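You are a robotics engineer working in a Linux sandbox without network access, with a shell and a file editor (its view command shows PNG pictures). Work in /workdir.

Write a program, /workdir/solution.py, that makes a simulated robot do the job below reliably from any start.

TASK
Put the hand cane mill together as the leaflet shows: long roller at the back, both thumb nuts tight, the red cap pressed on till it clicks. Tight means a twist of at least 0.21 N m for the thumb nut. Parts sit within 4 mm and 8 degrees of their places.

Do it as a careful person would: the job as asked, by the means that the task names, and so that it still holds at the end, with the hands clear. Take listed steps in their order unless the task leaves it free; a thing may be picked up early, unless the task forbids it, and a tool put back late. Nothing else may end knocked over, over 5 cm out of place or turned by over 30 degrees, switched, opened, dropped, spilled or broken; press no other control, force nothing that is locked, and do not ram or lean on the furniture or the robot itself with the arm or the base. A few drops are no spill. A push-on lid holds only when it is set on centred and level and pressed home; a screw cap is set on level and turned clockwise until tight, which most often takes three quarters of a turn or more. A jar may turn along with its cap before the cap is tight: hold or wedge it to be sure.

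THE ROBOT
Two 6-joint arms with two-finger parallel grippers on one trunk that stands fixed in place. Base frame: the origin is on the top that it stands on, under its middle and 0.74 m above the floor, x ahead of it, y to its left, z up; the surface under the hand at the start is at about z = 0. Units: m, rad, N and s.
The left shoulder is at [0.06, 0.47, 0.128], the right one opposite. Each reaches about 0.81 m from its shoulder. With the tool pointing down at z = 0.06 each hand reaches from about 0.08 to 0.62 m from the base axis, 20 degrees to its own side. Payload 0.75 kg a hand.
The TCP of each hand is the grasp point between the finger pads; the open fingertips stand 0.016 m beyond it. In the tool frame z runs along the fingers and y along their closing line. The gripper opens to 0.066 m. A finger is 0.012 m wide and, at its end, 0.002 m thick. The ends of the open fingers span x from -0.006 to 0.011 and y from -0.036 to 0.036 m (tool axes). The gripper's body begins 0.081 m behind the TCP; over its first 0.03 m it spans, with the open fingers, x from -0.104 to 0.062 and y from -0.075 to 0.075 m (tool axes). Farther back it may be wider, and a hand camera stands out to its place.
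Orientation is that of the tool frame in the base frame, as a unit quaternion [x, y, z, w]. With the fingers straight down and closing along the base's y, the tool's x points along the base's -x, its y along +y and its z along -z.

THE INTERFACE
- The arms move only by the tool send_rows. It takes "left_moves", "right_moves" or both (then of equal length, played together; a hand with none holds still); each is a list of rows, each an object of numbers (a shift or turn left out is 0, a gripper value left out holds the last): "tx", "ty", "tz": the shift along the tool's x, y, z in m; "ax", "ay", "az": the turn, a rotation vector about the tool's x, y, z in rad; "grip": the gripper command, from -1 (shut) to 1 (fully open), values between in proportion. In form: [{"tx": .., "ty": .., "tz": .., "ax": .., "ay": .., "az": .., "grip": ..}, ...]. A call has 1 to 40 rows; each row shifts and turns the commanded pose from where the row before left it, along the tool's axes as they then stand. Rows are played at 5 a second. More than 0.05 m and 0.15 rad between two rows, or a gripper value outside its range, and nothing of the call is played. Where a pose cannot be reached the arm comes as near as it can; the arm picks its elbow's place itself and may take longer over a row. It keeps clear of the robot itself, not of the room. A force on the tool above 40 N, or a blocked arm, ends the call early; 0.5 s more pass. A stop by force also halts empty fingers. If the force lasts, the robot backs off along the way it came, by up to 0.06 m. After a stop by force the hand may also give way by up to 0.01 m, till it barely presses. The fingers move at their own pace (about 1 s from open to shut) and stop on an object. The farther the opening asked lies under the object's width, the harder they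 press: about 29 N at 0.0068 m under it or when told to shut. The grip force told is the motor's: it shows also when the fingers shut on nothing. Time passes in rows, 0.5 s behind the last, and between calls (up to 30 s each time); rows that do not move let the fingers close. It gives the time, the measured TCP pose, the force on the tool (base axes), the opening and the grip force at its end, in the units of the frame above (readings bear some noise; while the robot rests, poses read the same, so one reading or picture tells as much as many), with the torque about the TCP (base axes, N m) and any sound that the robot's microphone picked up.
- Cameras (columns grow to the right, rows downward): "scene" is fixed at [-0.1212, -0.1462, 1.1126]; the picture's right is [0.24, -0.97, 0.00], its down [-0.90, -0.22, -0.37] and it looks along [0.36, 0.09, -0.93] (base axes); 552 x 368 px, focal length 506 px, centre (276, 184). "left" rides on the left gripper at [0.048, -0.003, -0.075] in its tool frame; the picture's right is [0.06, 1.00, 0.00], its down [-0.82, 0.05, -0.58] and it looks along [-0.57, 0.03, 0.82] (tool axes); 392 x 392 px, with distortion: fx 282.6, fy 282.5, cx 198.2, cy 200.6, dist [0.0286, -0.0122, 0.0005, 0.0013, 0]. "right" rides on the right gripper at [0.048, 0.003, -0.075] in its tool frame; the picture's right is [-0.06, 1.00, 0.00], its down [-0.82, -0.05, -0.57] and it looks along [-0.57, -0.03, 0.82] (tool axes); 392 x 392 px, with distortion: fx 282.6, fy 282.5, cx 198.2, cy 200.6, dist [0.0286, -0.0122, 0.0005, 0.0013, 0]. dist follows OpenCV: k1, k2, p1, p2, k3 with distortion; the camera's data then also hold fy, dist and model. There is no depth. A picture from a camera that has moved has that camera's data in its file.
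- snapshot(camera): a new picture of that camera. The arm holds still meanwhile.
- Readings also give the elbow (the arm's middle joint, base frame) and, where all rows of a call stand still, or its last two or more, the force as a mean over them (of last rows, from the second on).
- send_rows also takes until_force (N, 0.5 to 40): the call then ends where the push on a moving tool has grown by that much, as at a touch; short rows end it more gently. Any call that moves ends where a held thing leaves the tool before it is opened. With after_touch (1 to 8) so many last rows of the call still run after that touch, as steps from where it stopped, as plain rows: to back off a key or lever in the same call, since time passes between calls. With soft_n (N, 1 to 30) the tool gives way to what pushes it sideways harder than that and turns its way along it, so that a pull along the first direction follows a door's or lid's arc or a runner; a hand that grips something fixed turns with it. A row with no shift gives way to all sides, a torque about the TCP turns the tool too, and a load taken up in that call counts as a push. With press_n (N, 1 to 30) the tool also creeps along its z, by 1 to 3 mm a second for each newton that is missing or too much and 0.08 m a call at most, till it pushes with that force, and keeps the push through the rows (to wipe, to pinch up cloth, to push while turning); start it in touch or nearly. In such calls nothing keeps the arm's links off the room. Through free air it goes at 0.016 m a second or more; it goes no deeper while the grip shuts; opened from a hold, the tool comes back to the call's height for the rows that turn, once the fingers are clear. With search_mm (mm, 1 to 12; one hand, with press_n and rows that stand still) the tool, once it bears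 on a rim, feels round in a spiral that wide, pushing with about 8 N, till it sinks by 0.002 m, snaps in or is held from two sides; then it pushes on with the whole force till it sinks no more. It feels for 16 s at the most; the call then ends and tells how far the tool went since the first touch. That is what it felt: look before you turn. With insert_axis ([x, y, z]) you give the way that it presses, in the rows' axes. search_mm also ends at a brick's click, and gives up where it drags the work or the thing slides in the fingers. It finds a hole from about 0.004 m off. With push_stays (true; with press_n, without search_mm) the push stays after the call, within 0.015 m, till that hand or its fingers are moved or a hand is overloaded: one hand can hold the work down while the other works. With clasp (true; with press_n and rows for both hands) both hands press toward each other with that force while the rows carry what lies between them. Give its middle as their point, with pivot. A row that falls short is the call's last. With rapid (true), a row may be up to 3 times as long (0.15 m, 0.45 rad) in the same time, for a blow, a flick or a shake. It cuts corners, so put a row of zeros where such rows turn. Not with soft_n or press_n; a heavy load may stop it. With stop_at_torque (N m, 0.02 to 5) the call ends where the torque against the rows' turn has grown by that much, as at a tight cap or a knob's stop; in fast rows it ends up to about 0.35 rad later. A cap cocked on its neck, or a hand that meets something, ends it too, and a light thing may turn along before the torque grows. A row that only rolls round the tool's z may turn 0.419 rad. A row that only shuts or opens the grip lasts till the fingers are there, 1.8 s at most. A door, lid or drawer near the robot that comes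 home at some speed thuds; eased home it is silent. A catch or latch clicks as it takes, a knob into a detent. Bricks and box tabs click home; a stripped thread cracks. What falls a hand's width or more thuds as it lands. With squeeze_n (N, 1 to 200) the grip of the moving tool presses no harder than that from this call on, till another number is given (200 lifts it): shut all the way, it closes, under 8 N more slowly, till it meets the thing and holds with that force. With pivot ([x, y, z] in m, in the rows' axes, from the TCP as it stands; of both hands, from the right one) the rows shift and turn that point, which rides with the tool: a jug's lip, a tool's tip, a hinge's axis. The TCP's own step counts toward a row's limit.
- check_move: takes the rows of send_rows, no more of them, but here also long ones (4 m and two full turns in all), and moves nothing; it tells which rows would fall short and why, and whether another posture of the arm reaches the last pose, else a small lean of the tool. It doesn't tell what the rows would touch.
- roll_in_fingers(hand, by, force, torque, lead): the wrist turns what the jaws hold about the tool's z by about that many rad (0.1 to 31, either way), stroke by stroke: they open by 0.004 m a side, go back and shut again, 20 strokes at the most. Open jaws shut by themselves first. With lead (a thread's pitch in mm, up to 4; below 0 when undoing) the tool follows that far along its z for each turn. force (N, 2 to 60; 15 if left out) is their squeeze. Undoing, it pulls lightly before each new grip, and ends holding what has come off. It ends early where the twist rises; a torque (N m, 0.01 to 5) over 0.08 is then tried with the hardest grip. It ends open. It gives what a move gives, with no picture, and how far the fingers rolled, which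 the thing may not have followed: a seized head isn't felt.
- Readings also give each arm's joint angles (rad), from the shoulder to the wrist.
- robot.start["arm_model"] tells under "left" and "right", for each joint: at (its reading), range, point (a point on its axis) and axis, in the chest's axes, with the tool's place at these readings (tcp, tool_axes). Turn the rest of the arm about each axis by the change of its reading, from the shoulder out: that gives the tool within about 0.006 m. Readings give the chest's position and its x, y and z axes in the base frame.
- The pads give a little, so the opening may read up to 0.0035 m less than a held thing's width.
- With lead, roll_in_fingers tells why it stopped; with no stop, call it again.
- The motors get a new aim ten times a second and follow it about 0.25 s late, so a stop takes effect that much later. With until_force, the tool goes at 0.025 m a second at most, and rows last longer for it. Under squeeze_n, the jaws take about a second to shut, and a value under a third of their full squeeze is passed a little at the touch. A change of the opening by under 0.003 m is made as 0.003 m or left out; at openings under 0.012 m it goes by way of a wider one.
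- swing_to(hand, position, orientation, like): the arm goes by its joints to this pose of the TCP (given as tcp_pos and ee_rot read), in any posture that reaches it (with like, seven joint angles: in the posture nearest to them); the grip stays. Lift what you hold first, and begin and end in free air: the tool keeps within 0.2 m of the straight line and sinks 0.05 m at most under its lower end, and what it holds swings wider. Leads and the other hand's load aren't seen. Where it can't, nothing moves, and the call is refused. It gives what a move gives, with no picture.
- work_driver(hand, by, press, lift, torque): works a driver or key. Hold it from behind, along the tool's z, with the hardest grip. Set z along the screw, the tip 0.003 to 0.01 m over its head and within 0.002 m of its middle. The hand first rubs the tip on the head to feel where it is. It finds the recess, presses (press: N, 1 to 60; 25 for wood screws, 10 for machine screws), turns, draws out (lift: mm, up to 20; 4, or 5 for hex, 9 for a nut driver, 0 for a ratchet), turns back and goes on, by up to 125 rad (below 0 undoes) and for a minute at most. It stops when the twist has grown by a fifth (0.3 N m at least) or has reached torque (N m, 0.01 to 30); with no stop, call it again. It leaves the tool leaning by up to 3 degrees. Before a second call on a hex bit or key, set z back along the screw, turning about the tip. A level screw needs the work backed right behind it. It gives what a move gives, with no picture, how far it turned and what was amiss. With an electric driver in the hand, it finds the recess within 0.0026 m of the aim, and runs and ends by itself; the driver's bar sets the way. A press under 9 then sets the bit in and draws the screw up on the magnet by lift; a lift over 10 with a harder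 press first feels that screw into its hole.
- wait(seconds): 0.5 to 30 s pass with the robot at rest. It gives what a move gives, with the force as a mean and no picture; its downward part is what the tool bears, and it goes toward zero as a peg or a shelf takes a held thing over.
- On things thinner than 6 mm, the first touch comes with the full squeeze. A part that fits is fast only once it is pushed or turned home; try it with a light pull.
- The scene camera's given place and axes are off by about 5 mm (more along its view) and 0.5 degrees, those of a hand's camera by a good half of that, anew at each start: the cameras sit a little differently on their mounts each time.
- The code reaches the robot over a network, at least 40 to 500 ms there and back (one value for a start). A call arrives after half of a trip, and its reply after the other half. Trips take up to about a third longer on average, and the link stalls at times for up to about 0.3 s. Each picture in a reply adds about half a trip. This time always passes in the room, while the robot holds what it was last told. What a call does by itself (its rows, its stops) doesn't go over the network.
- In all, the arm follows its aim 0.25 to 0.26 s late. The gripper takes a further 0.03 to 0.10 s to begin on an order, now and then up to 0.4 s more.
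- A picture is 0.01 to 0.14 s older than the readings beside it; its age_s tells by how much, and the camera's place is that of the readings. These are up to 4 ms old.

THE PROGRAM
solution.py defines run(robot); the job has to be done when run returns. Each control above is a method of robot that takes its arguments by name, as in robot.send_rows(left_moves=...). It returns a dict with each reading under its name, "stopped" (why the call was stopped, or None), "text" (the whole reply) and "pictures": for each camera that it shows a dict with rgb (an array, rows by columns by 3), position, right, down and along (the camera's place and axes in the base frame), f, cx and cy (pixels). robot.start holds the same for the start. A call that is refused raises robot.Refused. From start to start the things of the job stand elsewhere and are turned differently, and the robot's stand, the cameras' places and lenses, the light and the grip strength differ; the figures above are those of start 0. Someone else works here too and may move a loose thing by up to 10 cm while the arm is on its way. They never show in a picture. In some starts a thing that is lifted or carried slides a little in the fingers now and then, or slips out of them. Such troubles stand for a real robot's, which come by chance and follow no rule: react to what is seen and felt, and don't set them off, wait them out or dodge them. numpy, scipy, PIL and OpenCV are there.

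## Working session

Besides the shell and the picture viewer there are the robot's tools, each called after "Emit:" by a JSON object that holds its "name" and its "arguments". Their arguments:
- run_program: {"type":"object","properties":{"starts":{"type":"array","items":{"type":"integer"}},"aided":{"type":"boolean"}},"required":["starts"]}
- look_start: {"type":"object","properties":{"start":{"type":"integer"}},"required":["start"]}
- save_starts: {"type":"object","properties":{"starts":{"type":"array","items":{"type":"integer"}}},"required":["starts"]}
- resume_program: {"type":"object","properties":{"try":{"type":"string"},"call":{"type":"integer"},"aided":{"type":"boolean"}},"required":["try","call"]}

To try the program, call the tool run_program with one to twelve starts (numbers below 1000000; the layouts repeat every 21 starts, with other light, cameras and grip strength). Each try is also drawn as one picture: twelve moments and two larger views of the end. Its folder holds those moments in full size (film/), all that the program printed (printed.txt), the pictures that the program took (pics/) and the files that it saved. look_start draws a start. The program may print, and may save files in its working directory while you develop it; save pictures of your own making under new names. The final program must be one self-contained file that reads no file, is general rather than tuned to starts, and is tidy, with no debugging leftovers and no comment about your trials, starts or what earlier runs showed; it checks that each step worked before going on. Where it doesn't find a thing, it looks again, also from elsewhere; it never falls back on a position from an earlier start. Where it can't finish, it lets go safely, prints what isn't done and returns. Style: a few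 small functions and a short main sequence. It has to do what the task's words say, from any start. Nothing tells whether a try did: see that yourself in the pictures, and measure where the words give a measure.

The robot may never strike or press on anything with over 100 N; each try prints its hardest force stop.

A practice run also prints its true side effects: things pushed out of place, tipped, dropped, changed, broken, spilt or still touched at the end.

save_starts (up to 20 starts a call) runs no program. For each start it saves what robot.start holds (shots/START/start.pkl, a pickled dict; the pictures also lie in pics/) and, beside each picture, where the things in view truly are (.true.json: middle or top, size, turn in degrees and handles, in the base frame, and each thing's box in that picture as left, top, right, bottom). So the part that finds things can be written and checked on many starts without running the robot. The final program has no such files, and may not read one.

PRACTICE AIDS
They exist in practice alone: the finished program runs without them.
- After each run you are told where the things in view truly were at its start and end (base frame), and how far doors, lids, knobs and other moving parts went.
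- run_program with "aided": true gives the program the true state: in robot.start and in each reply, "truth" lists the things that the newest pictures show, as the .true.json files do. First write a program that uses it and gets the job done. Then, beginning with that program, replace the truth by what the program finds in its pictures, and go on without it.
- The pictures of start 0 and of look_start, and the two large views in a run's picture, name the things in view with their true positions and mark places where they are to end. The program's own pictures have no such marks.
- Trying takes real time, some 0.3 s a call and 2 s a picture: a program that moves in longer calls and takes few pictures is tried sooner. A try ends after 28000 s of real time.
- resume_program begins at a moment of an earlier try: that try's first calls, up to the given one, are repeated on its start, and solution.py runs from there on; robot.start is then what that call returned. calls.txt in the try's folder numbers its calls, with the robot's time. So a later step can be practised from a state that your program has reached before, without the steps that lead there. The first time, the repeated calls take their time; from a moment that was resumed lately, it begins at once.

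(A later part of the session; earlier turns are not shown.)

```bash
cd /workdir; cat src/d_vision.py src/e_arm.py
```

```text
# ---------------------------------------------------------------- fitting shapes to pictures

FAINT = 0.06
Fit = namedtuple('Fit', 'pose quality count')


def camera_pose(picture):
    axes = np.array([picture['right'], picture['down'], picture['along']]).T
    return frame(np.array(picture['position']) * 1000, Rotation.from_matrix(axes).as_rotvec())


class View:
    """A picture, the pose of its camera, and the robot's parts, as (shape, pose), that may hide things in it."""

    def __init__(self, picture, camera, screens=()):
        self.image = picture['rgb'].astype(np.float32) / 255
        self.size = np.array(self.image.shape[1::-1])
        self.focal = np.array([picture['f'], picture.get('fy', picture['f'])])
        self.centre = np.array([picture['cx'], picture['cy']]) - 0.5
        self.dist = np.array(picture.get('dist', np.zeros(5)), float)
        self.camera, self.screens = camera, [(shape, inv(camera) @ pose) for shape, pose in screens]
        self.arm = self.angles = self.blur = self.field = None

    def pixels(self, points):
        local = apply(inv(self.camera), points)
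        x, y = np.moveaxis(local[..., :2] / np.maximum(local[..., 2:], 1), -1, 0)
        r2, (k1, k2, p1, p2, _) = np.minimum(x * x + y * y, 1.5), self.dist
        gain = 1 + k1 * r2 + k2 * r2 * r2
        return np.stack([x * gain + 2 * p1 * x * y + p2 * (r2 + 2 * x * x),
                         y * gain + 2 * p2 * x * y + p1 * (r2 + 2 * y * y)], -1) * self.focal + self.centre

    def rays(self, pixels):
        flat = cv2.undistortPoints(((np.reshape(pixels, (-1, 1, 2)) - self.centre) / self.focal), np.eye(3), self.dist)
        return unit(np.c_[flat[:, 0], np.ones(len(flat))] @ self.camera[:3, :3].T)

    def frames(self, points):
        pixels = self.pixels(points)
        return ((pixels > 2) & (pixels < self.size - 3)).all(1) & (apply(inv(self.camera), points)[:, 2] > 20)

    def sees(self, points, screens=()):
        eye, seen = self.camera[:3, 3], self.frames(points)
        for shape, pose in [*[(shape, self.camera @ pose) for shape, pose in self.screens], *screens]:
            back = inv(pose)
            seen[seen] = ~shape.hides(apply(back, eye), apply(back, points[seen] + 2 * unit(eye - points[seen])), 0.7)
        return seen

    def outline(self, shape, pose, spacing):
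        """The shape's edge points, so many pixels apart: places, inward directions, inward pixel normals, cues."""
        eye = self.camera[:3, 3]
        points, along, cues = shape.outline(apply(inv(pose), eye), spacing * norm(apply(pose, shape.middle) - eye) / self.focal[0])
        points, along = apply(pose, points), along @ pose[:3, :3].T
        normals = unit(self.pixels(points + 0.1 * along) - self.pixels(points))[:, ::-1] * [1, -1]
        return points, unit(np.cross(along, points - eye)), normals, cues

    def edges(self, shape, pose, screens=(), spacing=3):
        """The part of the outline that shows: places, inward directions, pixels, inward pixel normals, cues."""
        points, inward, normals, cues = self.outline(shape, pose, spacing)
        seen = self.sees(points, screens)
        return points[seen], inward[seen], self.pixels(points[seen]), normals[seen], cues[seen]

    def sample(self, pixels):
        pixels = pixels.astype(np.float32)
        return cv2.remap(self.image, pixels[..., 0], pixels[..., 1], cv2.INTER_LINEAR, borderMode=cv2.BORDER_REPLICATE)

    def contrast(self, pixels, normals, cues, span):
        """The colour step of the right kind at each offset along the normals."""
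        line = pixels[:, None] + np.arange(-span - 2, span + 3)[:, None] * normals[:, None]
        side = (normals[:, ::-1] * [1, -1])[:, None]
        colours = sum(self.sample(line + k * side) for k in (-1, 0, 1)) / 3
        steps = (colours[:, 2:] - colours[:, :-2]) / (colours.mean((1, 2)) + 0.1)[:, None, None]
        return np.where(cues[:, None] > 0, (steps * COLOUR_STEPS[cues][:, None]).sum(2).clip(0), norm(steps, axis=2))

    def clear_of(self, screens):
        """1 at the pixels that are well clear of the robot's parts and the screens, else 0."""
        pixels = np.mgrid[:self.size[1]:3, :self.size[0]:3][::-1].transpose(1, 2, 0) + 1.0
        far = self.camera[:3, 3] + 2000 * self.rays(pixels.clip(3, self.size - 4))
        return cv2.erode(cv2.resize(np.uint8(self.sees(far, screens)).reshape(pixels.shape[:2]), self.size), np.ones((7, 7)))

    @cached_property
    def free(self):
        return self.clear_of(())

    def without(self, screens):
        """The same view with no edges where the screens are."""
        twin = copy.copy(self)
        twin.free, twin.blur = self.clear_of(screens), None
        return twin

    def directions(self, blur):
        """For each pixel and cue, the direction of the edge there as x and y; without a cue, its angle is doubled."""
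        if blur != self.blur:
            soft = np.log(cv2.GaussianBlur(self.image, (0, 0), 0.8) + 0.06)
            steps = cv2.Sobel(soft, -1, 1, 0, scale=0.25) + 1j * cv2.Sobel(soft, -1, 0, 1, scale=0.25)
            signed = steps @ unit(COLOUR_STEPS[1:]).T
            energy = length(abs(steps))[..., None] ** 2
            layers = np.dstack([(steps ** 2).sum(2, keepdims=True) / (energy + FAINT ** 2),
                                signed * abs(signed) / (0.93 * abs(signed) ** 2 + 0.07 * energy + FAINT ** 2)])
            layers = cv2.GaussianBlur((layers * self.free[..., None]).astype(np.complex64).view(np.float32), (0, 0), blur)
            layers[[0, -1]] = layers[:, [0, -1]] = 0
            self.blur, self.field = blur, (127 * layers).astype(np.int8).reshape(*layers.shape[:2], -1, 2)
        return self.field

    def support(self, pixels, normals, cues, blur):
        """Up to 1 where the picture has edges of the given kinds and directions; about 0 on chance ones."""
        x, y = np.moveaxis(np.clip(pixels + 0.5, 0, self.size - 1).astype(int), -1, 0)
        wanted = (normals @ [1, 1j]) ** np.where(cues > 0, 1, 2) / 127
        found = self.directions(blur)[y, x, cues]
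        return found[..., 0] * wanted.real + found[..., 1] * wanted.imag

    @cached_property
    def tints(self):
        """For each of the tints, the pixels that have it, with small holes filled."""
        soft = np.log(cv2.GaussianBlur(self.image, (0, 0), 1.3) + 0.03)
        return {tint: cv2.morphologyEx(np.uint8(soft @ COLOUR_STEPS[tint] > least) * self.free, cv2.MORPH_CLOSE, np.ones((19, 19)))
                for tint, least in ((GREEN, 0.25), (BRASS, 0.45), (RED, 0.9))}

    def nearest_edges(self, pixels, normals, cues, span):
        """Offsets of the likeliest edges along the normals, and weights from 0 to 1."""
        contrast = self.contrast(pixels, normals, cues, span)
        a, b, c = contrast[:, :-2], contrast[:, 1:-1], contrast[:, 2:]
        offsets = np.arange(-span, span + 1) + np.clip(0.5 * (a - c) / np.minimum(a - 2 * b + c, -1e-6), -0.5, 0.5)
        strength = b * ((b >= a) & (b > c))
        best = np.arange(len(b)), (np.sqrt(strength) * np.exp(-0.8 * (offsets / span) ** 2)).argmax(1)
        return offsets[best], np.clip((strength[best] - 0.04) / 0.1, 0, 1)


def search(view, shape, pose, moves, count, screens=()):
    """The poses, among moves @ pose, at which the shape's outline meets the most edges."""
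    points, _, _, normals, cues = view.edges(shape, pose, screens, 5)
    if len(points) < 8:
        return [pose]
    moved = points @ moves[:, :3, :3].transpose(0, 2, 1) + moves[:, None, :3, 3]
    scores = view.support(view.pixels(moved), normals, cues, 1).mean(1)
    return moves[np.argsort(-scores)[:count]] @ pose


def slide(view, shape, pose, span, screens=()):
    """Shifts the pose across the picture to where its outline meets the most edges."""
    points, _, pixels, normals, cues = view.edges(shape, pose, screens, 4)
    if len(points) < 10:
        return pose
    reach = int(1.42 * span) + 1
    support = cv2.GaussianBlur(np.tanh(5 * view.contrast(pixels, normals, cues, reach)), (7, 1), 1)
    shifts = np.mgrid[-span:span + 1, -span:span + 1].reshape(2, -1).T
    columns = np.round(normals @ shifts.T).astype(int) + reach + 1
    score = np.take_along_axis(support, columns, 1).mean(0) - 0.03 * (norm(shifts, axis=1) / span) ** 2
    was, now = view.rays([pixels.mean(0), pixels.mean(0) + shifts[score.argmax()]])
    return frame((now - was) * norm(points.mean(0) - view.camera[:3, 3])) @ pose


def fit(views, shape, guess, sigma, about=None, start=None, spans=(5, 3, 2, 2), screens=()):
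    """Fits a shape's edges to the views. The guess holds within sigma (three shifts and turns of frame about)."""
    about = frame(guess[:3, 3]) if about is None else about
    grip, pose = inv(guess) @ about, guess if start is None else start
    prior = np.diag(1 / np.array(sigma, float) ** 2)
    for span in spans:
        here, rows = pose @ grip, []
        for view in views:
            points, inward, pixels, normals, cues = view.edges(shape, pose, screens)
            if len(points):
                offsets, weights = view.nearest_edges(pixels, normals, cues, span)
                gain = ((view.pixels(points + 0.1 * inward) - pixels) * normals).sum(1) / 0.1
                pull = gain[:, None] * inward @ here[:3, :3]
                rows.append(np.c_[pull, np.cross(apply(inv(here), points), pull), offsets, weights, 0.6 + 0.2 * abs(gain)])
        if sum(map(len, rows)) < 10:
            return Fit(pose, 0, 0)
        rows, step = np.vstack(rows), np.zeros(6)
        slopes, (offsets, weights, slack) = rows[:, :6], rows[:, 6:].T
        for scale in np.array([0.6, 0.35, 0.25, 0.25]) * span:
            trust = 0.25 * weights / (scale + (offsets - slopes @ step) ** 2 / scale) ** 2
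            step = np.linalg.solve(slopes.T @ (trust[:, None] * slopes) + prior,
                                   slopes.T @ (trust * offsets) - prior @ gap(about, here))
        pose = here @ nudge(step) @ inv(grip)
    return Fit(pose, np.mean(weights * (abs(offsets - slopes @ step) < slack)), len(rows))


def refit(view, shape, guess, span, sigma, screens):
    """Fits a shape to one view, in which it may be up to span pixels from the guess."""
    return fit([view], shape, guess, sigma, start=slide(view, shape, guess, span, screens), screens=screens)


# ---------------------------------------------------------------- arms

LINKS = np.array([[0, 0, 0], [60, 0, 300], [0, 0, 300], [0, 0, 0], [0, 0, 0], [0, 0, 200]])
AXES = np.eye(3)[[2, 1, 1, 2, 1, 2]]
LOWEST = np.array([-2.9, -1.7, 0.42, -2.9, 0.3, -2.9])
HIGHEST = np.array([2.9, 1.15, 2.95, 2.9, 2.14, 2.9])
OPEN = 66
PAD = np.array([3, 0, 13])


def swivel(turn):
    """A turn about the tool's x and y that leaves the fingertips where they are."""
    return frame(PAD, (*turn, 0)) @ frame(-PAD)


class Arm:
    """One arm. Its poses are true ones; the offsets of its joint readings and their friction are allowed for."""

    def __init__(self, robot, side):
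        self.robot, self.side = robot, side
        self.shoulder = np.array([60, 470 if side == 'left' else -470, 128])
        self.zero, self.shift, self.way, self.clicks = np.zeros(6), np.zeros(3), np.ones(6), 0
        self.read(robot.start)
        self.aim, self.drift = self.pose, np.zeros(6)
        self.mount = inv(self.pose) @ camera_pose(robot.start['pictures'][side])
        self.held = self.grasp = self.first_grasp = None

    def chain(self, angles):
        """The frames of the six joints, and of the tool."""
        poses = [frame(self.shoulder)]
        for angle, axis, link in zip(angles, AXES, LINKS):
            poses.append(poses[-1] @ frame(turn=axis * angle))
            poses[-1][:3, 3] += poses[-1][:3, :3] @ link
        return poses

    def forward(self, angles):
        return self.chain(angles)[-1]

    def solve(self, pose):
        """Joint angles for a tool pose, elbow up; None beyond the arm's length."""
        wrist = pose[:3, 3] - LINKS[5, 2] * pose[:3, 2] - self.shoulder
        upper, fore, kink = norm(LINKS[1]), LINKS[2, 2], np.arctan2(LINKS[1, 0], LINKS[1, 2])
        cosine = (wrist @ wrist - upper ** 2 - fore ** 2) / (2 * upper * fore)
        if abs(cosine) > 1:
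            return None
        bend, waist = np.arccos(cosine), np.arctan2(wrist[1], wrist[0])
        lift = np.arctan2(norm(wrist[:2]), wrist[2]) - np.arctan2(fore * np.sin(bend), upper + fore * cosine) - kink
        rest = inv(spin(waist) @ frame(turn=(0, lift + bend + kink, 0))) @ pose
        return np.array([waist, lift, bend + kink, np.arctan2(rest[1, 2], rest[0, 2]), tilt_of(rest),
                         np.arctan2(rest[2, 1], -rest[2, 0])])

    def base_room(self, pose):
        """How far the hand is from the zone round the arm's own base that the robot keeps it out of."""
        points = apply(pose, [(0, 39, -94), (0, -39, -94), (0, 31, -33), (0, -31, -33)]) - [*self.shoulder[:2], 52]
        return (norm(np.maximum(points, [-np.inf, -np.inf, 0]), axis=1) - [152, 152, 142, 142]).min()

    def reaches(self, pose, margin=0):
        angles = self.solve(pose)
        return (angles is not None and ((angles > LOWEST + margin) & (angles < HIGHEST - margin)).all()
                and self.base_room(pose) > 0)

    @property
    def joints(self):
        return self.angles + self.zero

    @property
    def pose(self):
        return self.forward(self.joints)

    @property
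    def load(self):
        """The pose of the thing in the fingers."""
        return self.pose @ self.grasp

    @property
    def holding(self):
        return self.held is not None and self.width > self.held.hold.width - 6

    @property
    def lowest(self):
        return min(apply(pose, shape.points)[:, 2].min() for shape, pose in self.bodies(self.joints))

    def camera(self, angles, errors):
        """Where the camera is at the given readings if joints, shoulder and camera are off by further errors."""
        return frame(errors[6:9]) @ self.forward(angles + self.zero + errors[:6]) @ swivel(errors[9:]) @ self.mount

    def correct(self, errors):
        self.zero, self.mount = self.zero + errors[:6], swivel(errors[9:]) @ self.mount
        self.shift, self.shoulder, self.aim = self.shift + errors[6:9], self.shoulder + errors[6:9], frame(errors[6:9]) @ self.aim

    def read(self, reply):
        pose = frame(np.array(reply[self.side + '_tcp_pos']) * 1000 + self.shift,
                     Rotation.from_quat(reply[self.side + '_ee_rot']).as_rotvec())
        self.angles = self.solve(pose)
        self.width = reply[self.side + '_grip_width'] * 1000
        self.force, self.twist = np.array(reply[self.side + '_contact_force']), reply[self.side + '_torque'][2]
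        self.clicks += 'click' in str(reply.get('heard'))
        self.reply = reply

    def lag(self, angles, way):
        """How far each joint's aim must lead the joint to move it the given way, against weight and friction."""
        poses = self.chain(angles)
        elbow, wrist, tool = (apply(inv(poses[1]), poses[k][:3, 3])[0] / 1000 for k in (2, 3, 6))
        load = 0.9 * elbow + wrist + 0.5 * tool
        sag = np.array([0, -23 * load, -16 * (wrist + 0.5 * tool - 1.5 * elbow), 0, -20 * (tool - wrist), 0])
        friction = np.array([2.3, 4 + 12 * abs(load), 8, 4, 4.5, 3])
        return (sag + way * friction) / 1000 + self.drift

    def send(self, aims, **options):
        """Plays rows through the given aims of the tool. False if the robot stopped short."""
        rows = []
        for aim in aims:
            step = np.round(gap(self.aim, aim) * [.001, .001, .001, 1, 1, 1], 8)
            rows.append(dict(zip(('tx', 'ty', 'tz', 'ax', 'ay', 'az'), map(float, step))))
            self.aim = aim
        for first in range(0, len(rows), 40):
            self.read(self.robot.send_rows(**{self.side + '_moves': rows[first:first + 40]}, **options))
            if self.reply['stopped'] or 'out of reach' in self.reply['text']:
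                self.rezero()
                return False
        return True

    def rezero(self):
        """Gives the robot a known aim that leaves the arm where it is."""
        self.aim, self.drift = self.forward(self.angles + self.lag(self.angles, 0) - self.drift), np.zeros(6)
        self.read(self.robot.swing_to(hand=self.side, position=((self.aim[:3, 3] - self.shift) / 1000).tolist(),
                                      orientation=Rotation.from_matrix(self.aim[:3, :3]).as_quat().tolist(),
                                      like=self.reply[self.side + '_joint angles']))

    def follow(self, path, pace=30, free=True):
        """Moves through joint angles at about pace mm a row. In free air it learns from where it ends."""
        here, lead, aims = self.joints, self.solve(self.aim) - self.angles, []
        moved = np.zeros(6, bool)
        for there in path:
            change = there - here
            rows = int(max(norm(gap(self.forward(here), self.forward(there))[:3]) / pace,
                           abs(change).sum() / (0.004 * pace))) + 1
            turning = (change * self.way > 4e-4) | (abs(change) > 15e-4)
            moved |= turning
            self.way = np.where(turning, np.sign(change), self.way)
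            for k in range(1, rows + 1):
                angles = np.where(moved, here + change * k / rows - self.zero, self.angles)
                aims.append(self.forward(angles + np.where(moved, self.lag(angles, self.way), lead)))
            here = there
        if not self.send(aims + 2 * aims[-1:]):
            raise Trouble('the %s arm stopped short' % self.side)
        if free:
            self.drift += 0.4 * moved * (self.solve(self.aim) - self.angles - self.lag(self.angles, self.way))

    def line(self, goal, start=None):
        """Joint angles along the straight way to a pose."""
        start = self.pose if start is None else start
        step = gap(start, goal)
        count = int(max(norm(step[:3]) / 15, norm(step[3:]) / 0.1)) + 1
        path = [self.solve(start @ nudge(step * k / count)) for k in range(1, count + 1)]
        if any(angles is None for angles in path):
            raise Trouble('a pose is out of reach')
        return path

    def move(self, goal, pace=8, free=True):
        self.follow(self.line(goal), pace, free)

    def roll(self, by, step, **options):
        """Turns the wrist alone, clockwise as seen from behind it. False if the robot stopped short."""
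        count = int(abs(by) / step) + 1
        return self.send([self.aim @ spin(by * k / count) for k in range(1, count + 1)], **options)

    def press(self, newtons):
        """Pushes straight down for some seconds, and eases off."""
        self.read(self.robot.send_rows(**{self.side + '_moves': [{}] * 20}, press_n=newtons,
                                       insert_axis=(-self.pose[2, :3]).tolist()))
        log('  PRESS', newtons, self.force, self.pose[:3, 3])
        self.rezero()

    def grip(self, width, newtons=200):
        row = {'grip': float(np.clip(2 * width / OPEN - 1, -1, 1))}
        self.read(self.robot.send_rows(**{self.side + '_moves': [row]}, squeeze_n=newtons))

    def bodies(self, angles, width=None):
        """The arm's links and its load as (shape, pose)."""
        poses = self.chain(angles)
        parts = [(hand(round(width or self.width)), poses[6]), (UPPER_ARM, poses[2] @ frame(-LINKS[1])),
                 (FOREARM, poses[3] @ frame(-LINKS[2]))]
        return parts + [(self.held.shape, poses[6] @ self.grasp)] if self.held else parts

    def look(self):
        picture = self.robot.snapshot(camera=self.side)['pictures'][self.side]
        view = View(picture, self.pose @ self.mount, [(Shape(*fingers(self.width)), self.pose)])
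        view.arm, view.angles = self, self.angles
        return view
```

```bash
cd /workdir; cat src/f_bench.py src/g_finding.py
```

```text
# ---------------------------------------------------------------- the bench: what stands where, and moving over it

FIXTURES = [(Shape(rod((60, 0), (60, 75)), rod((35, 75), (35, 600))), frame()),
            *[(Shape(rod((105, 0), (105, 12)), rod((70, 12), (70, 150))), frame((60, y, 0))) for y in (-470, 470)]]


class Thing:
    def __init__(self, name, pose, lost=False):
        self.name, self.pose, self.lost = name, pose, lost
        self.known = self.fitted = False

    @property
    def shape(self):
        return SHAPES[self.name]

    @property
    def middle(self):
        return apply(self.pose, self.shape.core)

    @property
    def top(self):
        return apply(self.pose, self.shape.points)[:, 2].max()

    @property
    def bottom(self):
        return apply(self.pose, self.shape.points)[:, 2].min()

    @property
    def lying(self):
        return 1 < tilt_of(self.pose) < 2.3

    @property
    def swings(self):
        """Whether the thing is heavy enough to swing upright when it is lifted by its top end."""
        return self.lying and self.name in ROLLERS

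    @property
    def upturned(self):
        return tilt_of(self.pose) >= 2.3 and self.name in UPTURNED_HOLDS

    @property
    def hold(self):
        return (UPTURNED_HOLDS if self.upturned else HOLDS)[self.name]

    def give_up(self):
        """Notes that the thing must be looked for again, and ends what is being done."""
        self.lost = True
        raise Trouble('the %s is not where it should be' % self.name)


class Bench:
    def __init__(self, robot):
        self.robot = robot
        self.arms = [Arm(robot, 'left'), Arm(robot, 'right')]
        self.things = []

    @property
    def foot(self):
        for thing in self.things:
            if thing.name == 'foot':
                return thing
        raise Trouble('the foot does not show')

    def other(self, arm):
        return self.arms[arm is self.arms[0]]

    def nearest(self, point):
        return min(self.arms, key=lambda arm: norm(arm.shoulder - point))

    def loose(self, name=None):
        """The parts, or those of one name, that are not yet on the mill."""
        return [thing for thing in self.things if thing.name in HOLDS and not thing.fitted and name in (None, thing.name)]

    def missing(self, name):
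        return KINDS[name].count - sum(thing.name == name for thing in self.things)

    def standing(self, *omit):
        """All things that no hand holds, as (shape, pose)."""
        omit += tuple(arm.held for arm in self.arms)
        return [(thing.shape, thing.pose) for thing in self.things if thing not in omit]

    def obstacles(self, arm, *omit):
        other = self.other(arm)
        return self.standing(*omit) + FIXTURES + other.bodies(other.joints)

    def room(self, arm, path, obstacles):
        """The least clearance on the way from where the arm is through a list of joint angles."""
        least = 30
        for a, b in zip([arm.joints, *path], path):
            for angles in np.linspace(a, b, int(abs(b - a) @ [30, 30, 20, 10, 10, 5]) + 2)[1:]:
                least = min(least, clearance(arm.bodies(angles), obstacles), arm.base_room(arm.forward(angles)) + 20)
        return least

    def routes(self, arm, goal):
        """Ways to a pose: straight there, over the tallest of the loose things, or in a bow round the robot's trunk."""
        start, end, lowest = arm.pose, arm.solve(goal), 0
        if norm((goal - start)[:2, 3]) < 100:
            yield [end]
        else:
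            lowest = start[2, 3] - arm.lowest + 15 + max((thing.top for thing in self.loose() if thing is not arm.held), default=0)
        heights, ahead = sorted({max(z, lowest) for z in (130, 190, 250, 320, 400)}), frame((130, 0, 0))
        for tucked, z in itertools.product((None, 300), heights):
            yield [raised(arm, start, z), raised(arm, start, z, tucked), raised(arm, goal, z, tucked), raised(arm, goal, z), end]
        for z, low in itertools.product(heights, (190, 130, 0)):
            yield [raised(arm, start, low), raised(arm, ahead @ start, z), raised(arm, ahead @ goal, z), raised(arm, goal, low), end]

    def travel(self, arm, goal):
        """Takes the tool to a pose in free air, over whatever is in the way."""
        if not arm.reaches(goal):
            raise Trouble('a pose is out of reach')
        obstacles = self.obstacles(arm)
        needed = min(20, *(clearance(arm.bodies(angles), obstacles) - 2 for angles in (arm.joints, arm.solve(goal))))
        for route in self.routes(arm, goal):
            if self.room(arm, route, obstacles) >= needed:
                return arm.follow(route, 25 if arm.held else 35)
        raise Trouble('no free way for the %s arm' % arm.side)

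    def lift(self, arm, z):
        """Raises a hand till it and its load are above a height."""
        if arm.lowest < z - 5:
            arm.follow([raised(arm, arm.pose, arm.pose[2, 3] + rise) for rise in np.linspace(0, z - arm.lowest, 6)[1:]], 15, False)

    def park(self, arm):
        side = np.sign(arm.shoulder[1])
        rest = frame((270, 540 * side, 310)) @ tool_axes(0.3 * side, 0)
        if norm(gap(arm.pose, rest)[:3]) > 30:
            self.travel(arm, rest)

    def mill(self, *omit):
        """The foot and what has been put on it, as one shape."""
        return merged([(thing.shape, inv(self.foot.pose) @ thing.pose) for thing in self.things
                       if (thing.fitted or thing is self.foot) and thing not in omit])

    def move_mill(self, pose):
        shift = pose @ inv(self.foot.pose)
        for thing in self.things:
            if thing.fitted or thing is self.foot:
                thing.pose = shift @ thing.pose


def raised(arm, pose, z, radius=None):
    """Joint angles that hold the tool at height z or more over a pose, drawn in to a radius or as its reach asks."""
    pose, outward = above(pose, max(0, z - pose[2, 3])), (pose[:3, 3] - arm.shoulder) * [1, 1, 0]
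    for pull in np.arange(max(0, norm(outward) - (radius or np.inf)), 400, 15):
        if arm.reaches(frame(-pull * unit(outward)) @ pose):
            return arm.solve(frame(-pull * unit(outward)) @ pose)
    return arm.solve(frame(arm.shoulder + [0, 0, z - 128] + 300 * unit(outward)) @ tool_axes(bearing(arm, pose[:3, 3]), 0.3))


def bearing(arm, point):
    return np.arctan2(point[1] - arm.shoulder[1], point[0] - arm.shoulder[0])


def viewpoint(arm, target, distance, heading, slant):
    """The tool pose from which the hand's camera sees the target in the middle, looking slant off the vertical."""
    pose = tool_axes(heading, slant - 35 * DEG)
    camera = pose @ arm.mount
    return frame(target - distance * camera[:3, 2] - camera[:3, 3]) @ pose


def viewpoints(bench, arm, target, distances):
    """Free poses for looking at a point, the handiest first."""
    for aside, distance, slant in itertools.product((0, -.6, .6, -1.3, 1.3), distances, (.45, .2, .75, .95)):
        goal = viewpoint(arm, np.array(target), distance, bearing(arm, target) + aside, slant)
        if arm.reaches(goal, 0.03) and clearance(arm.bodies(arm.solve(goal)), bench.obstacles(arm)) > 25:
            yield goal


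def varied(arm, goals, count):
    """Those of the goals whose joint angles are as unlike each other as can be."""
    goals = list(goals)
    angles, chosen = np.reshape([arm.solve(goal) for goal in goals], (-1, 6)) * [2, 1, 1, 1, 1, .3], [0][:len(goals)]
    while len(chosen) < min(count, len(goals)):
        chosen.append(norm(angles[:, None] - angles[chosen], axis=2).min(1).argmax())
    return [goals[i] for i in sorted(chosen, key=lambda i: angles[i, 5])]


def tour(bench, arm, goals):
    """Pictures from those of the poses that the arm can get to."""
    bench.park(bench.other(arm))
    views = []
    for goal in goals:
        with suppress(Trouble):
            bench.travel(arm, goal)
            views.append(arm.look())
    return views


# ---------------------------------------------------------------- finding things in pictures

TABLE = (-40, -740), (700, 740)
Candidate = namedtuple('Candidate', 'score thing')


def resting_poses(name, tilt, floor):
    """The ways in which a thing may rest on a floor, tilted by so many degrees, with its core over the origin."""
    angles = range(0, 180 if name == 'spacer' else 360, 15) if tilt % 180 else KINDS[name].turns
    return [resting(SHAPES[name], spin(angle * DEG) @ frame(turn=(0, tilt * DEG, 0)), (0, 0, floor)) for angle in angles]


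def levelled(shape, pose, rest):
    """A pose with the place and the turn of the first one, and the height and the lean of the second."""
    was, now = apply(rest, shape.core), apply(pose, shape.core)
    return spin(yaw_of(pose @ inv(rest)), (*now[:2], was[2])) @ frame(-was) @ rest


def racked(pose, screens):
    """The pose, raised to the floor of the rack's holes if it stands in the rack."""
    inside = any(shape is SHAPES['rack'] and shape.distance((inv(place) @ pose)[None, :3, 3])[0] < 1 for shape, place in screens)
    return above(pose, RACK_FLOOR * (inside and tilt_of(pose) < 1))


def distances(screens, points, limit):
    """How far each point is from the nearest of the screens, up to a limit."""
    least = np.full(len(points), float(limit))
    for shape, pose in screens:
        local = apply(inv(pose), points)
        near = length(local - shape.middle) < shape.radius + limit
        least[near] = np.minimum(least[near], shape.distance(local[near]))
    return least


def likely_spots(views, tint, floor, height, spacing, screens, area):
    """Places on a floor that known things don't take up and that show the given tint, if there is one, at a height."""
    spots = np.mgrid[area[0][0]:area[1][0]:spacing, area[0][1]:area[1][1]:spacing, height:height + 1].reshape(3, -1).T
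    if floor in DECKS:
        spots = spots[distances(screens, spots - [0, 0, height - floor], 3) < 3]
    if tint != ANY:
        votes = np.zeros(len(spots))
        for view in views:
            seen = view.frames(spots)
            x, y = view.pixels(spots[seen]).round().astype(int).T
            votes[seen] += np.where(view.tints[tint][y, x], 1, -0.5 * view.free[y, x])
        spots = spots[votes > 0]
    margin = 3 if floor in DECKS else 12
    return spots[distances(screens, spots, margin) >= margin] * [1, 1, 0]


def best_views(views, points, screens):
    """Those views that show most of the points from near by."""
    merits = [view.sees(points, screens).mean() / norm(view.camera[:3, 3] - points[0]) for view in views]
    return [views[i] for i in np.argsort(merits)[::-1][:5] if merits[i] > 0.4 * max(merits)]


def best_spot(views, shape, rest, spots, blur):
    """The score and the pose of the spot at which a shape that rests in a given way meets the most edges."""
    middle, scores, count = spots.mean(0), np.zeros(len(spots)), 10
    for view in views:
        points, _, normals, cues = view.outline(shape, frame(middle) @ rest, 5 * blur)
        scores += view.support(view.pixels(points + (spots - middle)[:, None]), normals, cues, blur).sum(1)
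        count += len(points)
    return scores.max() / np.sqrt(count), frame(spots[scores.argmax()]) @ rest


def rough_poses(views, name, tilt, floor, spacing, screens, area):
    """The most promising poses of a thing in an area, three at one place at the most."""
    shape, rests, scored, kept = SHAPES[name], resting_poses(name, tilt, floor), [], []
    core = apply(rests[0], shape.core)
    spots = likely_spots(views, KINDS[name].tint, floor, core[2], spacing, screens, area)
    patches = np.unique(spots // (22 * spacing), axis=0, return_inverse=True)[1].ravel()
    for here in (spots[patches == patch] for patch in set(patches)):
        near = best_views(views, here[::len(here) // 8 + 1] + core, ())
        scored += [best_spot(near, LOOKS[name], rest, here, min(2.8, 0.4 * spacing)) for rest in rests if near]
    for _, pose in sorted(scored, key=lambda entry: -entry[0]):
        rivals = [other for other in kept if norm(apply(other, shape.core) - apply(pose, shape.core)) < 25]
        if len(kept) < 16 and len(rivals) < 3 and all(abs(gap(pose, other)) @ [1, 1, 1, 20, 20, 20] > 9 for other in rivals):
            kept.append(pose)
    return kept


def evidence(views, shape, pose, screens):
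    """How far beyond chance the shape's outline meets edges in the views."""
    support = [view.support(*view.edges(shape, pose, screens, 6)[2:], 1.2) for view in views]
    return sum(map(np.sum, support)) / np.sqrt(10 + sum(map(len, support)))


def candidates(views, name, tilt, floor, screens, area=TABLE):
    """The places at which a thing that rests on a floor at a given tilt fits the views best."""
    shape, lying = SHAPES[name], tilt % 180
    spacing = max(5 if lying else 3, round(shape.radius / 21))
    for rest in rough_poses(views, name, tilt, floor, spacing, screens, area):
        rest, spot = racked(rest, screens), apply(rest, shape.core) * [1, 1, 0]
        near = best_views(views, apply(rest, shape.core) + circle(20, 0, sides=6), screens)
        if lying:
            spots = spot + np.mgrid[-8:9:2, -8:9:2, :1].reshape(3, -1).T
            rest = max((best_spot(near, shape, spin((end + turn) * DEG) @ frame(-spot) @ rest, spots, 1.2)
                        for end in (0, 180) for turn in (-8, -4, 0, 4, 8)), key=lambda entry: entry[0])[1]
        pose = fit(near, shape, rest, (2 * spacing, 2 * spacing, spacing / 3, .008, .008, .15), frame(apply(rest, shape.core)),
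                   spans=(3, 2) if lying else (min(8, spacing + 2), 4, 3, 2), screens=screens).pose
        yield Candidate(evidence(near, shape, pose, screens), Thing(name, levelled(shape, pose, rest)))


def assign(wanted, found):
    """The best candidate for each of the wanted names, no two at one place."""
    places = [[] for _ in wanted]
    for candidate in sorted(found, key=lambda candidate: -candidate.score):
        place = next((place for place in places if place and norm((place[0].thing.middle - candidate.thing.middle)[:2]) < 30), None)
        places.append([candidate]) if place is None else place.append(candidate)
    table = [[next((candidate for candidate in place if candidate.thing.name == name), Candidate(0, None)) for place in places]
             for name in wanted]
    scores = np.array([[candidate.score for candidate in row] for row in table])
    log('FOUND', *[(wanted[r], round(float(scores[r, c]), 1)) for r, c in zip(*linear_sum_assignment(scores, maximize=True))])
    return [table[row][column] for row, column in zip(*linear_sum_assignment(scores, maximize=True))]


def locate(bench, views, names):
    """Adds the missing things of the given names to the bench, where they explain the views best."""
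    wanted = [name for name in names for _ in range(bench.missing(name))]
    if not wanted:
        return
    screens = [(thing.shape, thing.pose) for thing in bench.things if thing.name in KINDS] + FIXTURES
    found = [candidate for name in set(wanted) for candidate in candidates(views, name, 0, KINDS[name].height, screens)]
    weak = {name for name, candidate in zip(wanted, assign(wanted, found)) if candidate.score < 4.7}
    for family in MAY_LIE:
        for name in family & set(wanted) if family & weak else ():
            found += candidates([view.without(screens) for view in views], name, 90, 0, screens)
    bench.things += [candidate.thing for candidate in assign(wanted, found) if candidate.score > 2.7]


# ---------------------------------------------------------------- calibration

FOOT_POINTS = np.array([(x, y, FLOOR) for x in (-130, 0, 130) for y in (-58, 58)] + [(*stud, 120) for stud in STUDS])
READING_ERRORS = np.array([.04] * 6 + [2] * 3 + [.004] * 2)


def calibrate_camera(arm):
    """Finds where the camera sits on the hand, from the fingertips in its picture."""
    view = arm.look()
    view.screens = []
    tips = Shape(*fingers(arm.width, FINGER[:2]))
    found = fit([view], tips, arm.pose, [3, 3, 4, .004, .004, .004], view.camera, spans=(30, 15, 6, 3, 2, 2))
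    arm.mount = inv(found.pose) @ view.camera


def sightings(bench, views, things, span):
    """Where points of the things show: numbers of view and thing, the point on the thing, and its direction in the view."""
    for (v, view), (t, thing) in itertools.product(enumerate(views), enumerate(things)):
        whole = thing is bench.foot
        points = FOOT_POINTS if whole else thing.shape.core[None]
        points = points[view.frames(apply(thing.pose, points))]
        if len(points):
            screens = [(other.shape, other.pose) for other in things if other is not thing]
            found = fit([view], thing.shape, thing.pose, (15, 15, 15, .05, .05, .08) if whole else (15, 15, .1, .001, .001, .1),
                        start=slide(view, thing.shape, thing.pose, span, screens), screens=screens,
                        spans=(12, 8, 5, 3, 2, 2) if whole else (3, 2, 2))
            if found.quality > 0.5 and found.count > (150 if whole else 20):
                yield from ((v, t, point, unit(apply(inv(view.camera) @ found.pose, point))) for point in points)


def calibrate(bench, views, span):
    """Corrects both arms' readings and the places of the things so that all views agree."""
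    things = [thing for thing in bench.things if thing.name in ('foot', *HOLDS)]
    seen = list(sightings(bench, views, things, span))
    if len(seen) < 12:
        raise Trouble('the foot does not show well enough')
    which_view, which_thing, points, rays = map(np.array, zip(*seen))

    def unpack(values):
        errors = dict(zip(bench.arms, values[:22].reshape(2, -1) * READING_ERRORS))
        poses = [spin(turn / 20, thing.middle + [20 * x, 20 * y, 0]) @ frame(-thing.middle) @ thing.pose
                 for thing, (x, y, turn) in zip(things, values[22:].reshape(-1, 3))]
        return errors, np.array([view.arm.camera(view.angles, errors[view.arm]) for view in views]), np.array(poses)

    def misfit(values):
        _, cameras, poses = unpack(values)
        relative = inv(cameras)[which_view] @ poses[which_thing]
        expected = unit(np.einsum('nij,nj->ni', relative[:, :3, :3], points) + relative[:, :3, 3])
        return np.r_[(expected - rays)[:, :2].ravel() / 0.0015, values]

    errors, cameras, poses = unpack(least_squares(misfit, np.zeros(22 + 3 * len(things)), loss='soft_l1', ftol=1e-3).x)
    for arm in bench.arms:
        arm.correct(errors[arm])
    for view, camera in zip(views, cameras):
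        view.camera = camera
    for thing, pose in zip(things, poses):
        thing.pose = pose
    log('CAL', len(seen), [(arm.zero / DEG, arm.shift) for arm in bench.arms])
```

```bash
cd /workdir; cat src/h_explore.py src/i_plan.py
```

```text
# ---------------------------------------------------------------- looking over the table

SURVEY = np.array([(220, 640, 0), (380, 620, 0), (300, 540, 0), (460, 460, 0), (400, 380, 0), (440, 280, 0), (300, 300, 0),
                   (360, 160, 0), (300, 0, 0), (140, 220, 0), (100, 140, 0)])
OFFSETS = (0, 0, 0), (70, 40, 0), (-60, -50, 0)
SQUARE_END = Shape(Solid(np.r_[square(9.9, 93), square(9.9, 104)]))
LONG_END = Shape(Solid(np.r_[square(9.9, 106), square(9.9, 128)]), rod((3.4, 128.5), (3.4, 137), (1.8, 139.3)))


@contextmanager
def keeping_high(bench):
    """Keeps the hands above anything that may stand on the table."""
    for arm in bench.arms:
        bench.lift(arm, 165)
    slab = Thing('unexplored', frame())
    bench.things.append(slab)
    try:
        yield
    finally:
        bench.things.remove(slab)


def overview(bench):
    for arm in bench.arms:
        bench.park(arm)
    picture = bench.robot.snapshot(camera='scene')['pictures']['scene']
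    return View(picture, camera_pose(picture), [body for arm in bench.arms for body in arm.bodies(arm.joints)])


def look_at(bench, arm, targets):
    return tour(bench, arm, [goal for target in targets for goal in itertools.islice(viewpoints(bench, arm, target, (330, 380)), 1)])


def survey(bench, arm, offset):
    return look_at(bench, arm, (SURVEY + offset) * [1, np.sign(arm.shoulder[1]), 1])


def look_round(bench, arm, target, distances, count):
    return tour(bench, arm, varied(arm, viewpoints(bench, arm, target, distances), count))


def tell_rollers(bench):
    """Looks closely at the rollers to tell which is the long one, and which way round those that lie are."""
    rollers, lengths = [thing for thing in bench.loose() if thing.name in ROLLERS], []
    for roller in rollers:
        ends = [roller.pose, end_for_end(roller.shape, roller.pose)][:1 + roller.lying]
        screens, scores = bench.standing(roller), np.zeros((len(ends), 2))
        for view in look_round(bench, bench.nearest(roller.middle), roller.middle + 20 * roller.pose[:3, 2], (190, 240, 290), 3):
            for row, end in zip(scores, ends):
                pose = refit(view, SHAPES['short roller'], end, 8, (3, 3, 1, .01, .01, .03), screens).pose
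                row += [max(evidence([view], shape, turned, screens) for turned in turns(pose, 22.5, 90))
                        for shape in (SQUARE_END, LONG_END)]
        best = (scores[:, 0] + scores[:, 1].clip(0)).argmax()
        log('ROLLER', roller.name, roller.middle, scores.ravel())
        roller.pose = ends[best]
        lengths.append(scores[best, 1])
    for k, roller in enumerate(rollers):
        roller.name = ROLLERS[int(k == np.argmax(lengths))]


def explore(bench):
    """Calibrates the arms and their cameras, and finds everything on the table."""
    for arm in bench.arms:
        calibrate_camera(arm)
        arm.rezero()
    with keeping_high(bench):
        for _ in range(3):
            locate(bench, [overview(bench)], ('leaflet', 'foot'))
            if not bench.missing('leaflet') + bench.missing('foot'):
                break
        else:
            raise Trouble('the foot or the leaflet does not show')
        bench.things += [Thing('wall', thing.pose @ frame((225, 0, 0))) for thing in bench.things if thing.name == 'leaflet']
        views = [view for arm in bench.arms for view in
                 look_round(bench, arm, bench.foot.middle, (260, 310, 360, 420), 6) + survey(bench, arm, OFFSETS[0])]
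        calibrate(bench, views, 40)
        locate(bench, views, [name for name, kind in KINDS.items() if kind.tint != ANY])
        calibrate(bench, views, 14)
        locate(bench, views, KINDS)
        for offset in OFFSETS[1:]:
            if any(map(bench.missing, KINDS)):
                views += [view for arm in bench.arms for view in survey(bench, arm, offset)]
                locate(bench, views, KINDS)
    tell_rollers(bench)
    bench.things += [Thing(name, frame((300, 0, 0)), lost=True) for name in HOLDS for _ in range(bench.missing(name))]


# ---------------------------------------------------------------- finding what has fallen or been moved

def attitudes(shape, pose):
    """Poses round the given one, and round that turned end for end, with the shape's core at the origin."""
    step = min(np.pi / 8, 9 / shape.radius)
    wobbles = [frame(turn=ring * step * np.array([np.cos(way), np.sin(way), 0])) for ring in range(5)
               for way in np.linspace(0, 2 * np.pi, round(2 * np.pi * np.sin(ring * step) / step) or 1, endpoint=False)]
    return [frame(-apply(end, shape.core)) @ end @ frame(shape.core) @ wobble @ frame(-shape.core)
            for end in (pose, end_for_end(shape, pose)) for wobble in wobbles]


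def settle(views, shape, guess, screens):
    """The pose near a guess that fits close views best, however the shape lies."""
    spots, fits = apply(guess, shape.core) + np.mgrid[-12:13:3, -12:13:3, -15:10:4].reshape(3, -1).T, []
    for _, pose in sorted((best_spot(views, shape, attitude, spots, 2.5) for attitude in attitudes(shape, guess)),
                          key=lambda entry: -entry[0])[:14]:
        pose = fit(views, shape, pose, (4, 4, 4, .2, .2, .2), frame(apply(pose, shape.core)), spans=(7, 5, 3, 3, 2), screens=screens).pose
        each = [fit([view], shape, pose, (1, 1, 1, .01, .01, .01), spans=(3, 2), screens=screens) for view in views]
        count = sum(found.count for found in each)
        fits.append(Fit(pose, sum(found.quality * found.count for found in each) / (count + 20), count))
    return max(fits, key=lambda found: found.quality)


def examine(bench, thing, screens):
    """Looks at a thing from close by and from several sides to settle its pose. False if it isn't there."""
    views = look_round(bench, bench.nearest(thing.middle), thing.middle, (190, 240, 290), 4)
    if len(views) < 2:
        return False
    found = settle(views, thing.shape, thing.pose, screens)
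    log('EXAMINE', thing.name, thing.middle, round(found.quality, 2), found.count, apply(found.pose, thing.shape.core), round(tilt_of(found.pose) / DEG))
    thing.pose = found.pose
    if KINDS[thing.name].turns is ROUND:
        thing.pose = thing.pose @ spin(np.arctan2(-thing.pose[2, 1], -thing.pose[2, 0]))
    return found.quality > 0.45


def searches(bench, spot):
    """More and more pictures, with the area that they cover: first round a spot, then of the whole table."""
    with keeping_high(bench):
        views = look_at(bench, bench.nearest(spot), [spot, *spot + circle(75, 0, sides=4)])
    yield views, (spot - 150, spot + 150)
    for offset in OFFSETS:
        with keeping_high(bench):
            views += [view for arm in bench.arms for view in survey(bench, arm, offset)]
        yield views, TABLE


def look_again(bench, thing):
    """Finds a thing that isn't where it was, on the table or on the mill."""
    whole, tried = thing is bench.foot, []
    screens = [(other.shape, other.pose) for other in bench.things
               if other.name in KINDS and not (other.lost or whole and other.fitted)] + FIXTURES
    rests = list(itertools.product(FALLEN.get(thing.name, [0]), {0, KINDS[thing.name].height, *DECKS * (not whole)}))
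    for views, area in searches(bench, thing.middle * [1, 1, 0]):
        found = [candidate for rest in rests for candidate in candidates(views, thing.name, *rest, screens, area)]
        enough = len(tried) + 3
        for score, guess in sorted(found, key=lambda candidate: -candidate.score):
            if score > 2.7 and len(tried) < enough and all(norm(guess.middle - other) > 20 for other in tried):
                log('CANDIDATE', round(score, 1), guess.middle, round(tilt_of(guess.pose) / DEG))
                tried.append(guess.middle)
                if whole:
                    bench.move_mill(guess.pose)
                thing.pose = guess.pose
                if whole or examine(bench, thing, screens):
                    thing.lost = thing.known = False
                    return
    raise Lost('the %s does not show anywhere' % thing.name)


# ---------------------------------------------------------------- choosing an arm and a grip

# seats: gives the poses at which a thing may end; rise: the height that it is lowered from.
Goal = namedtuple('Goal', 'seats rise coaxial', defaults=(45, False))
# grip: the tool's pose on the thing as it rests; grasp: the thing's pose in the tool once it is lifted.
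Plan = namedtuple('Plan', 'cost arm thing grip grasp seat', defaults=(None,) * 5)
LEANS = np.radians([0, 12, 24, 36, 45, -12, -24, -36])
SIDE_LEANS = np.radians([24, 36, 41, 45, 50, 54, 70, 90, -24, -36, -41, -45, -50, -54, -70, -90])
DEEP = PAD - [0, 0, 3]


def tipped(thing, angle):
    """The pose of a thing that lies, when its top end has been raised till it leans by the angle."""
    pose = spin(np.arctan2(thing.pose[1, 2], thing.pose[0, 2]), thing.pose[:3, 3]) @ frame(turn=(0, angle, 0))
    return above(pose, thing.bottom - apply(pose, thing.shape.points)[:, 2].min())


def hinged(thing, grasp, part):
    """The tool's pose on a roller that has swung part of the way up between the fingers, to end in the given grasp."""
    tool, point = tipped(thing, 0) @ inv(grasp), apply(inv(grasp), DEEP)
    return frame(apply(tipped(thing, (1 - part) * tilt_of(thing.pose)), point) - apply(tool, DEEP)) @ tool


def grasps(hold, leans, headings, point):
    """Poses of a thing in the tool, with a point between the fingers on its axis."""
    for lean, heading in itertools.product(leans, headings):
        height = hold.tips + (FINGER[0][4] - point[2]) * np.cos(lean) + 5 * np.sin(abs(lean))
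        yield inv(frame((0, 0, height)) @ tool_axes(heading * DEG, lean) @ frame(-point))


def grips(thing, coaxial):
    """The ways to take a thing, each as the tool poses that it passes in doing so, and the grasp that results."""
    hold, flip = thing.hold, frame((0, 0, thing.shape.height), (0, np.pi, 0))
    if thing.swings:
        return [([hinged(thing, grasp, part) for part in (0, 1 / 3, 1)], grasp)
                for grasp in grasps(hold, LEANS, hold.headings[:2], PAD)]
    leans, point = (LEANS[:1], PAD * [0, 1, 1]) if coaxial else (SIDE_LEANS, DEEP) if thing.lying else (LEANS, PAD)
    options = [grasp @ flip if thing.upturned else grasp for grasp in grasps(hold, leans, hold.headings, point)]
    poses = [thing.pose, thing.pose @ flip] if thing.name == 'spacer' else [thing.pose]
    return [([pose @ inv(grasp)], grasp) for pose in poses for grasp in options]


def effort(arm, poses, rise, width, obstacles):
    """How awkward it is to work at the first of some tool poses, pass the others and rise; infinite if it can't be done."""
    work, poses = poses[0], [*poses, above(poses[-1], rise)]
    if work[2, 2] > -0.53 or apply(work, hand(width).points)[:, 2].min() < -2:
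        return np.inf
    if not all(arm.reaches(pose, 0.08) for pose in poses):
        return np.inf
    angles = [arm.solve(pose) for pose in poses]
    room = min(clearance(arm.bodies(joints, width)[:3], obstacles) for joints in angles)
    if room < 1.5:
        return np.inf
    return ((np.pi - tilt_of(work)) / (15 * DEG) + 10 * abs(work[2, 1]) + 8 * max(0, 1.0 - min(joints[2] for joints in angles))
            + 0.4 * abs(angles[0][5]) + 30 / (room + 3) + 0.4 * max(0, 18 - arm.base_room(work)))


def opening(thing, margin):
    return min(OPEN, thing.hold.width + margin)


def cheapest(plans):
    return min(plans, key=lambda plan: plan.cost, default=Plan(np.inf))


def takings(bench, thing, omit=None, coaxial=False):
    """The ways to take a thing, with how awkward each is."""
    obstacles = bench.standing(thing, omit) + FIXTURES
    return [Plan(effort(arm, tools, 50, opening(thing, 14), obstacles), arm, thing, inv(thing.pose) @ tools[0], grasp)
            for tools, grasp in grips(thing, coaxial) for arm in bench.arms]


def plan_move(bench, thing, goal):
    """The least awkward way to take a thing to its goal."""
    best, known, obstacles, seats = Plan(np.inf, thing=thing), {}, bench.standing(thing) + FIXTURES, list(goal.seats(thing))
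    for plan in sorted(takings(bench, thing, coaxial=goal.coaxial), key=lambda plan: plan.cost):
        for seat in seats if plan.cost < best.cost else ():
            pose = seat @ inv(plan.grasp)
            key = plan.arm, *np.round(pose[:3] * [20, 20, 20, .3]).ravel()
            if key not in known:
                known[key] = effort(plan.arm, [pose], goal.rise, opening(thing, 8), obstacles)
            best = cheapest([best, plan._replace(cost=plan.cost + 1.5 * known[key], seat=seat)])
    return best


def upright(thing, place):
    """Poses at which a thing stands at a place, at any turn."""
    return turns(place @ spin(yaw_of(inv(place) @ (tipped(thing, 0) if thing.lying else thing.pose))), 15)


def roomy(bench, thing, seats):
    """Those of some seats on the table at which a thing keeps clear of all others."""
    obstacles = bench.standing(thing) + FIXTURES
    return [seat for seat in seats if clearance([(thing.shape, above(seat, 10))], obstacles) > 12]


def on_table(bench, spots):
    return Goal(lambda thing: roomy(bench, thing, [seat for spot in spots for seat in upright(thing, frame(spot))]))


def on_its_side(bench, spot, direction):
    attitudes = turns(spin(direction) @ frame(turn=(0, np.pi / 2, 0)), 15)
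    return Goal(lambda thing: roomy(bench, thing, [resting(thing.shape, attitude, spot) for attitude in attitudes]))


def free_spots(bench, thing):
    """Free places on the table, well apart, those that both arms reach best first."""
    spots, chosen = np.mgrid[60:480:20, -400:401:20, :1].reshape(3, -1).T, []
    room = (np.min([distances(bench.standing(thing) + FIXTURES, spots + [0, 0, z], 100) for z in (5, 20)], 0)
            - min(30, norm(thing.shape.points[:, :2], axis=1).max()))
    reach = np.max([norm(spots[:, :2] - arm.shoulder[:2], axis=1) for arm in bench.arms], 0)
    order = np.argsort(np.maximum(reach, 500) - 1.5 * np.minimum(room, 60))
    for spot in spots[order[room[order] > 20]]:
        if all(norm(spot - other) > 50 for other in chosen) and on_table(bench, [spot]).seats(thing):
            chosen.append(spot)
    return chosen


def stopover(bench, thing, stops, goal, limit):
    """That one of the stops, if any, by way of which a thing gets to its goal less awkwardly than the limit."""
    home, best = thing.pose, None
    for stop in stops:
        there = plan_move(bench, thing, stop)
        if there.cost < limit:
            thing.pose = there.seat
            cost = max(there.cost, plan_move(bench, thing, goal).cost)
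            thing.pose = home
            if cost < limit:
                best, limit = stop, cost
        if limit < 14:
            break
    return best
```

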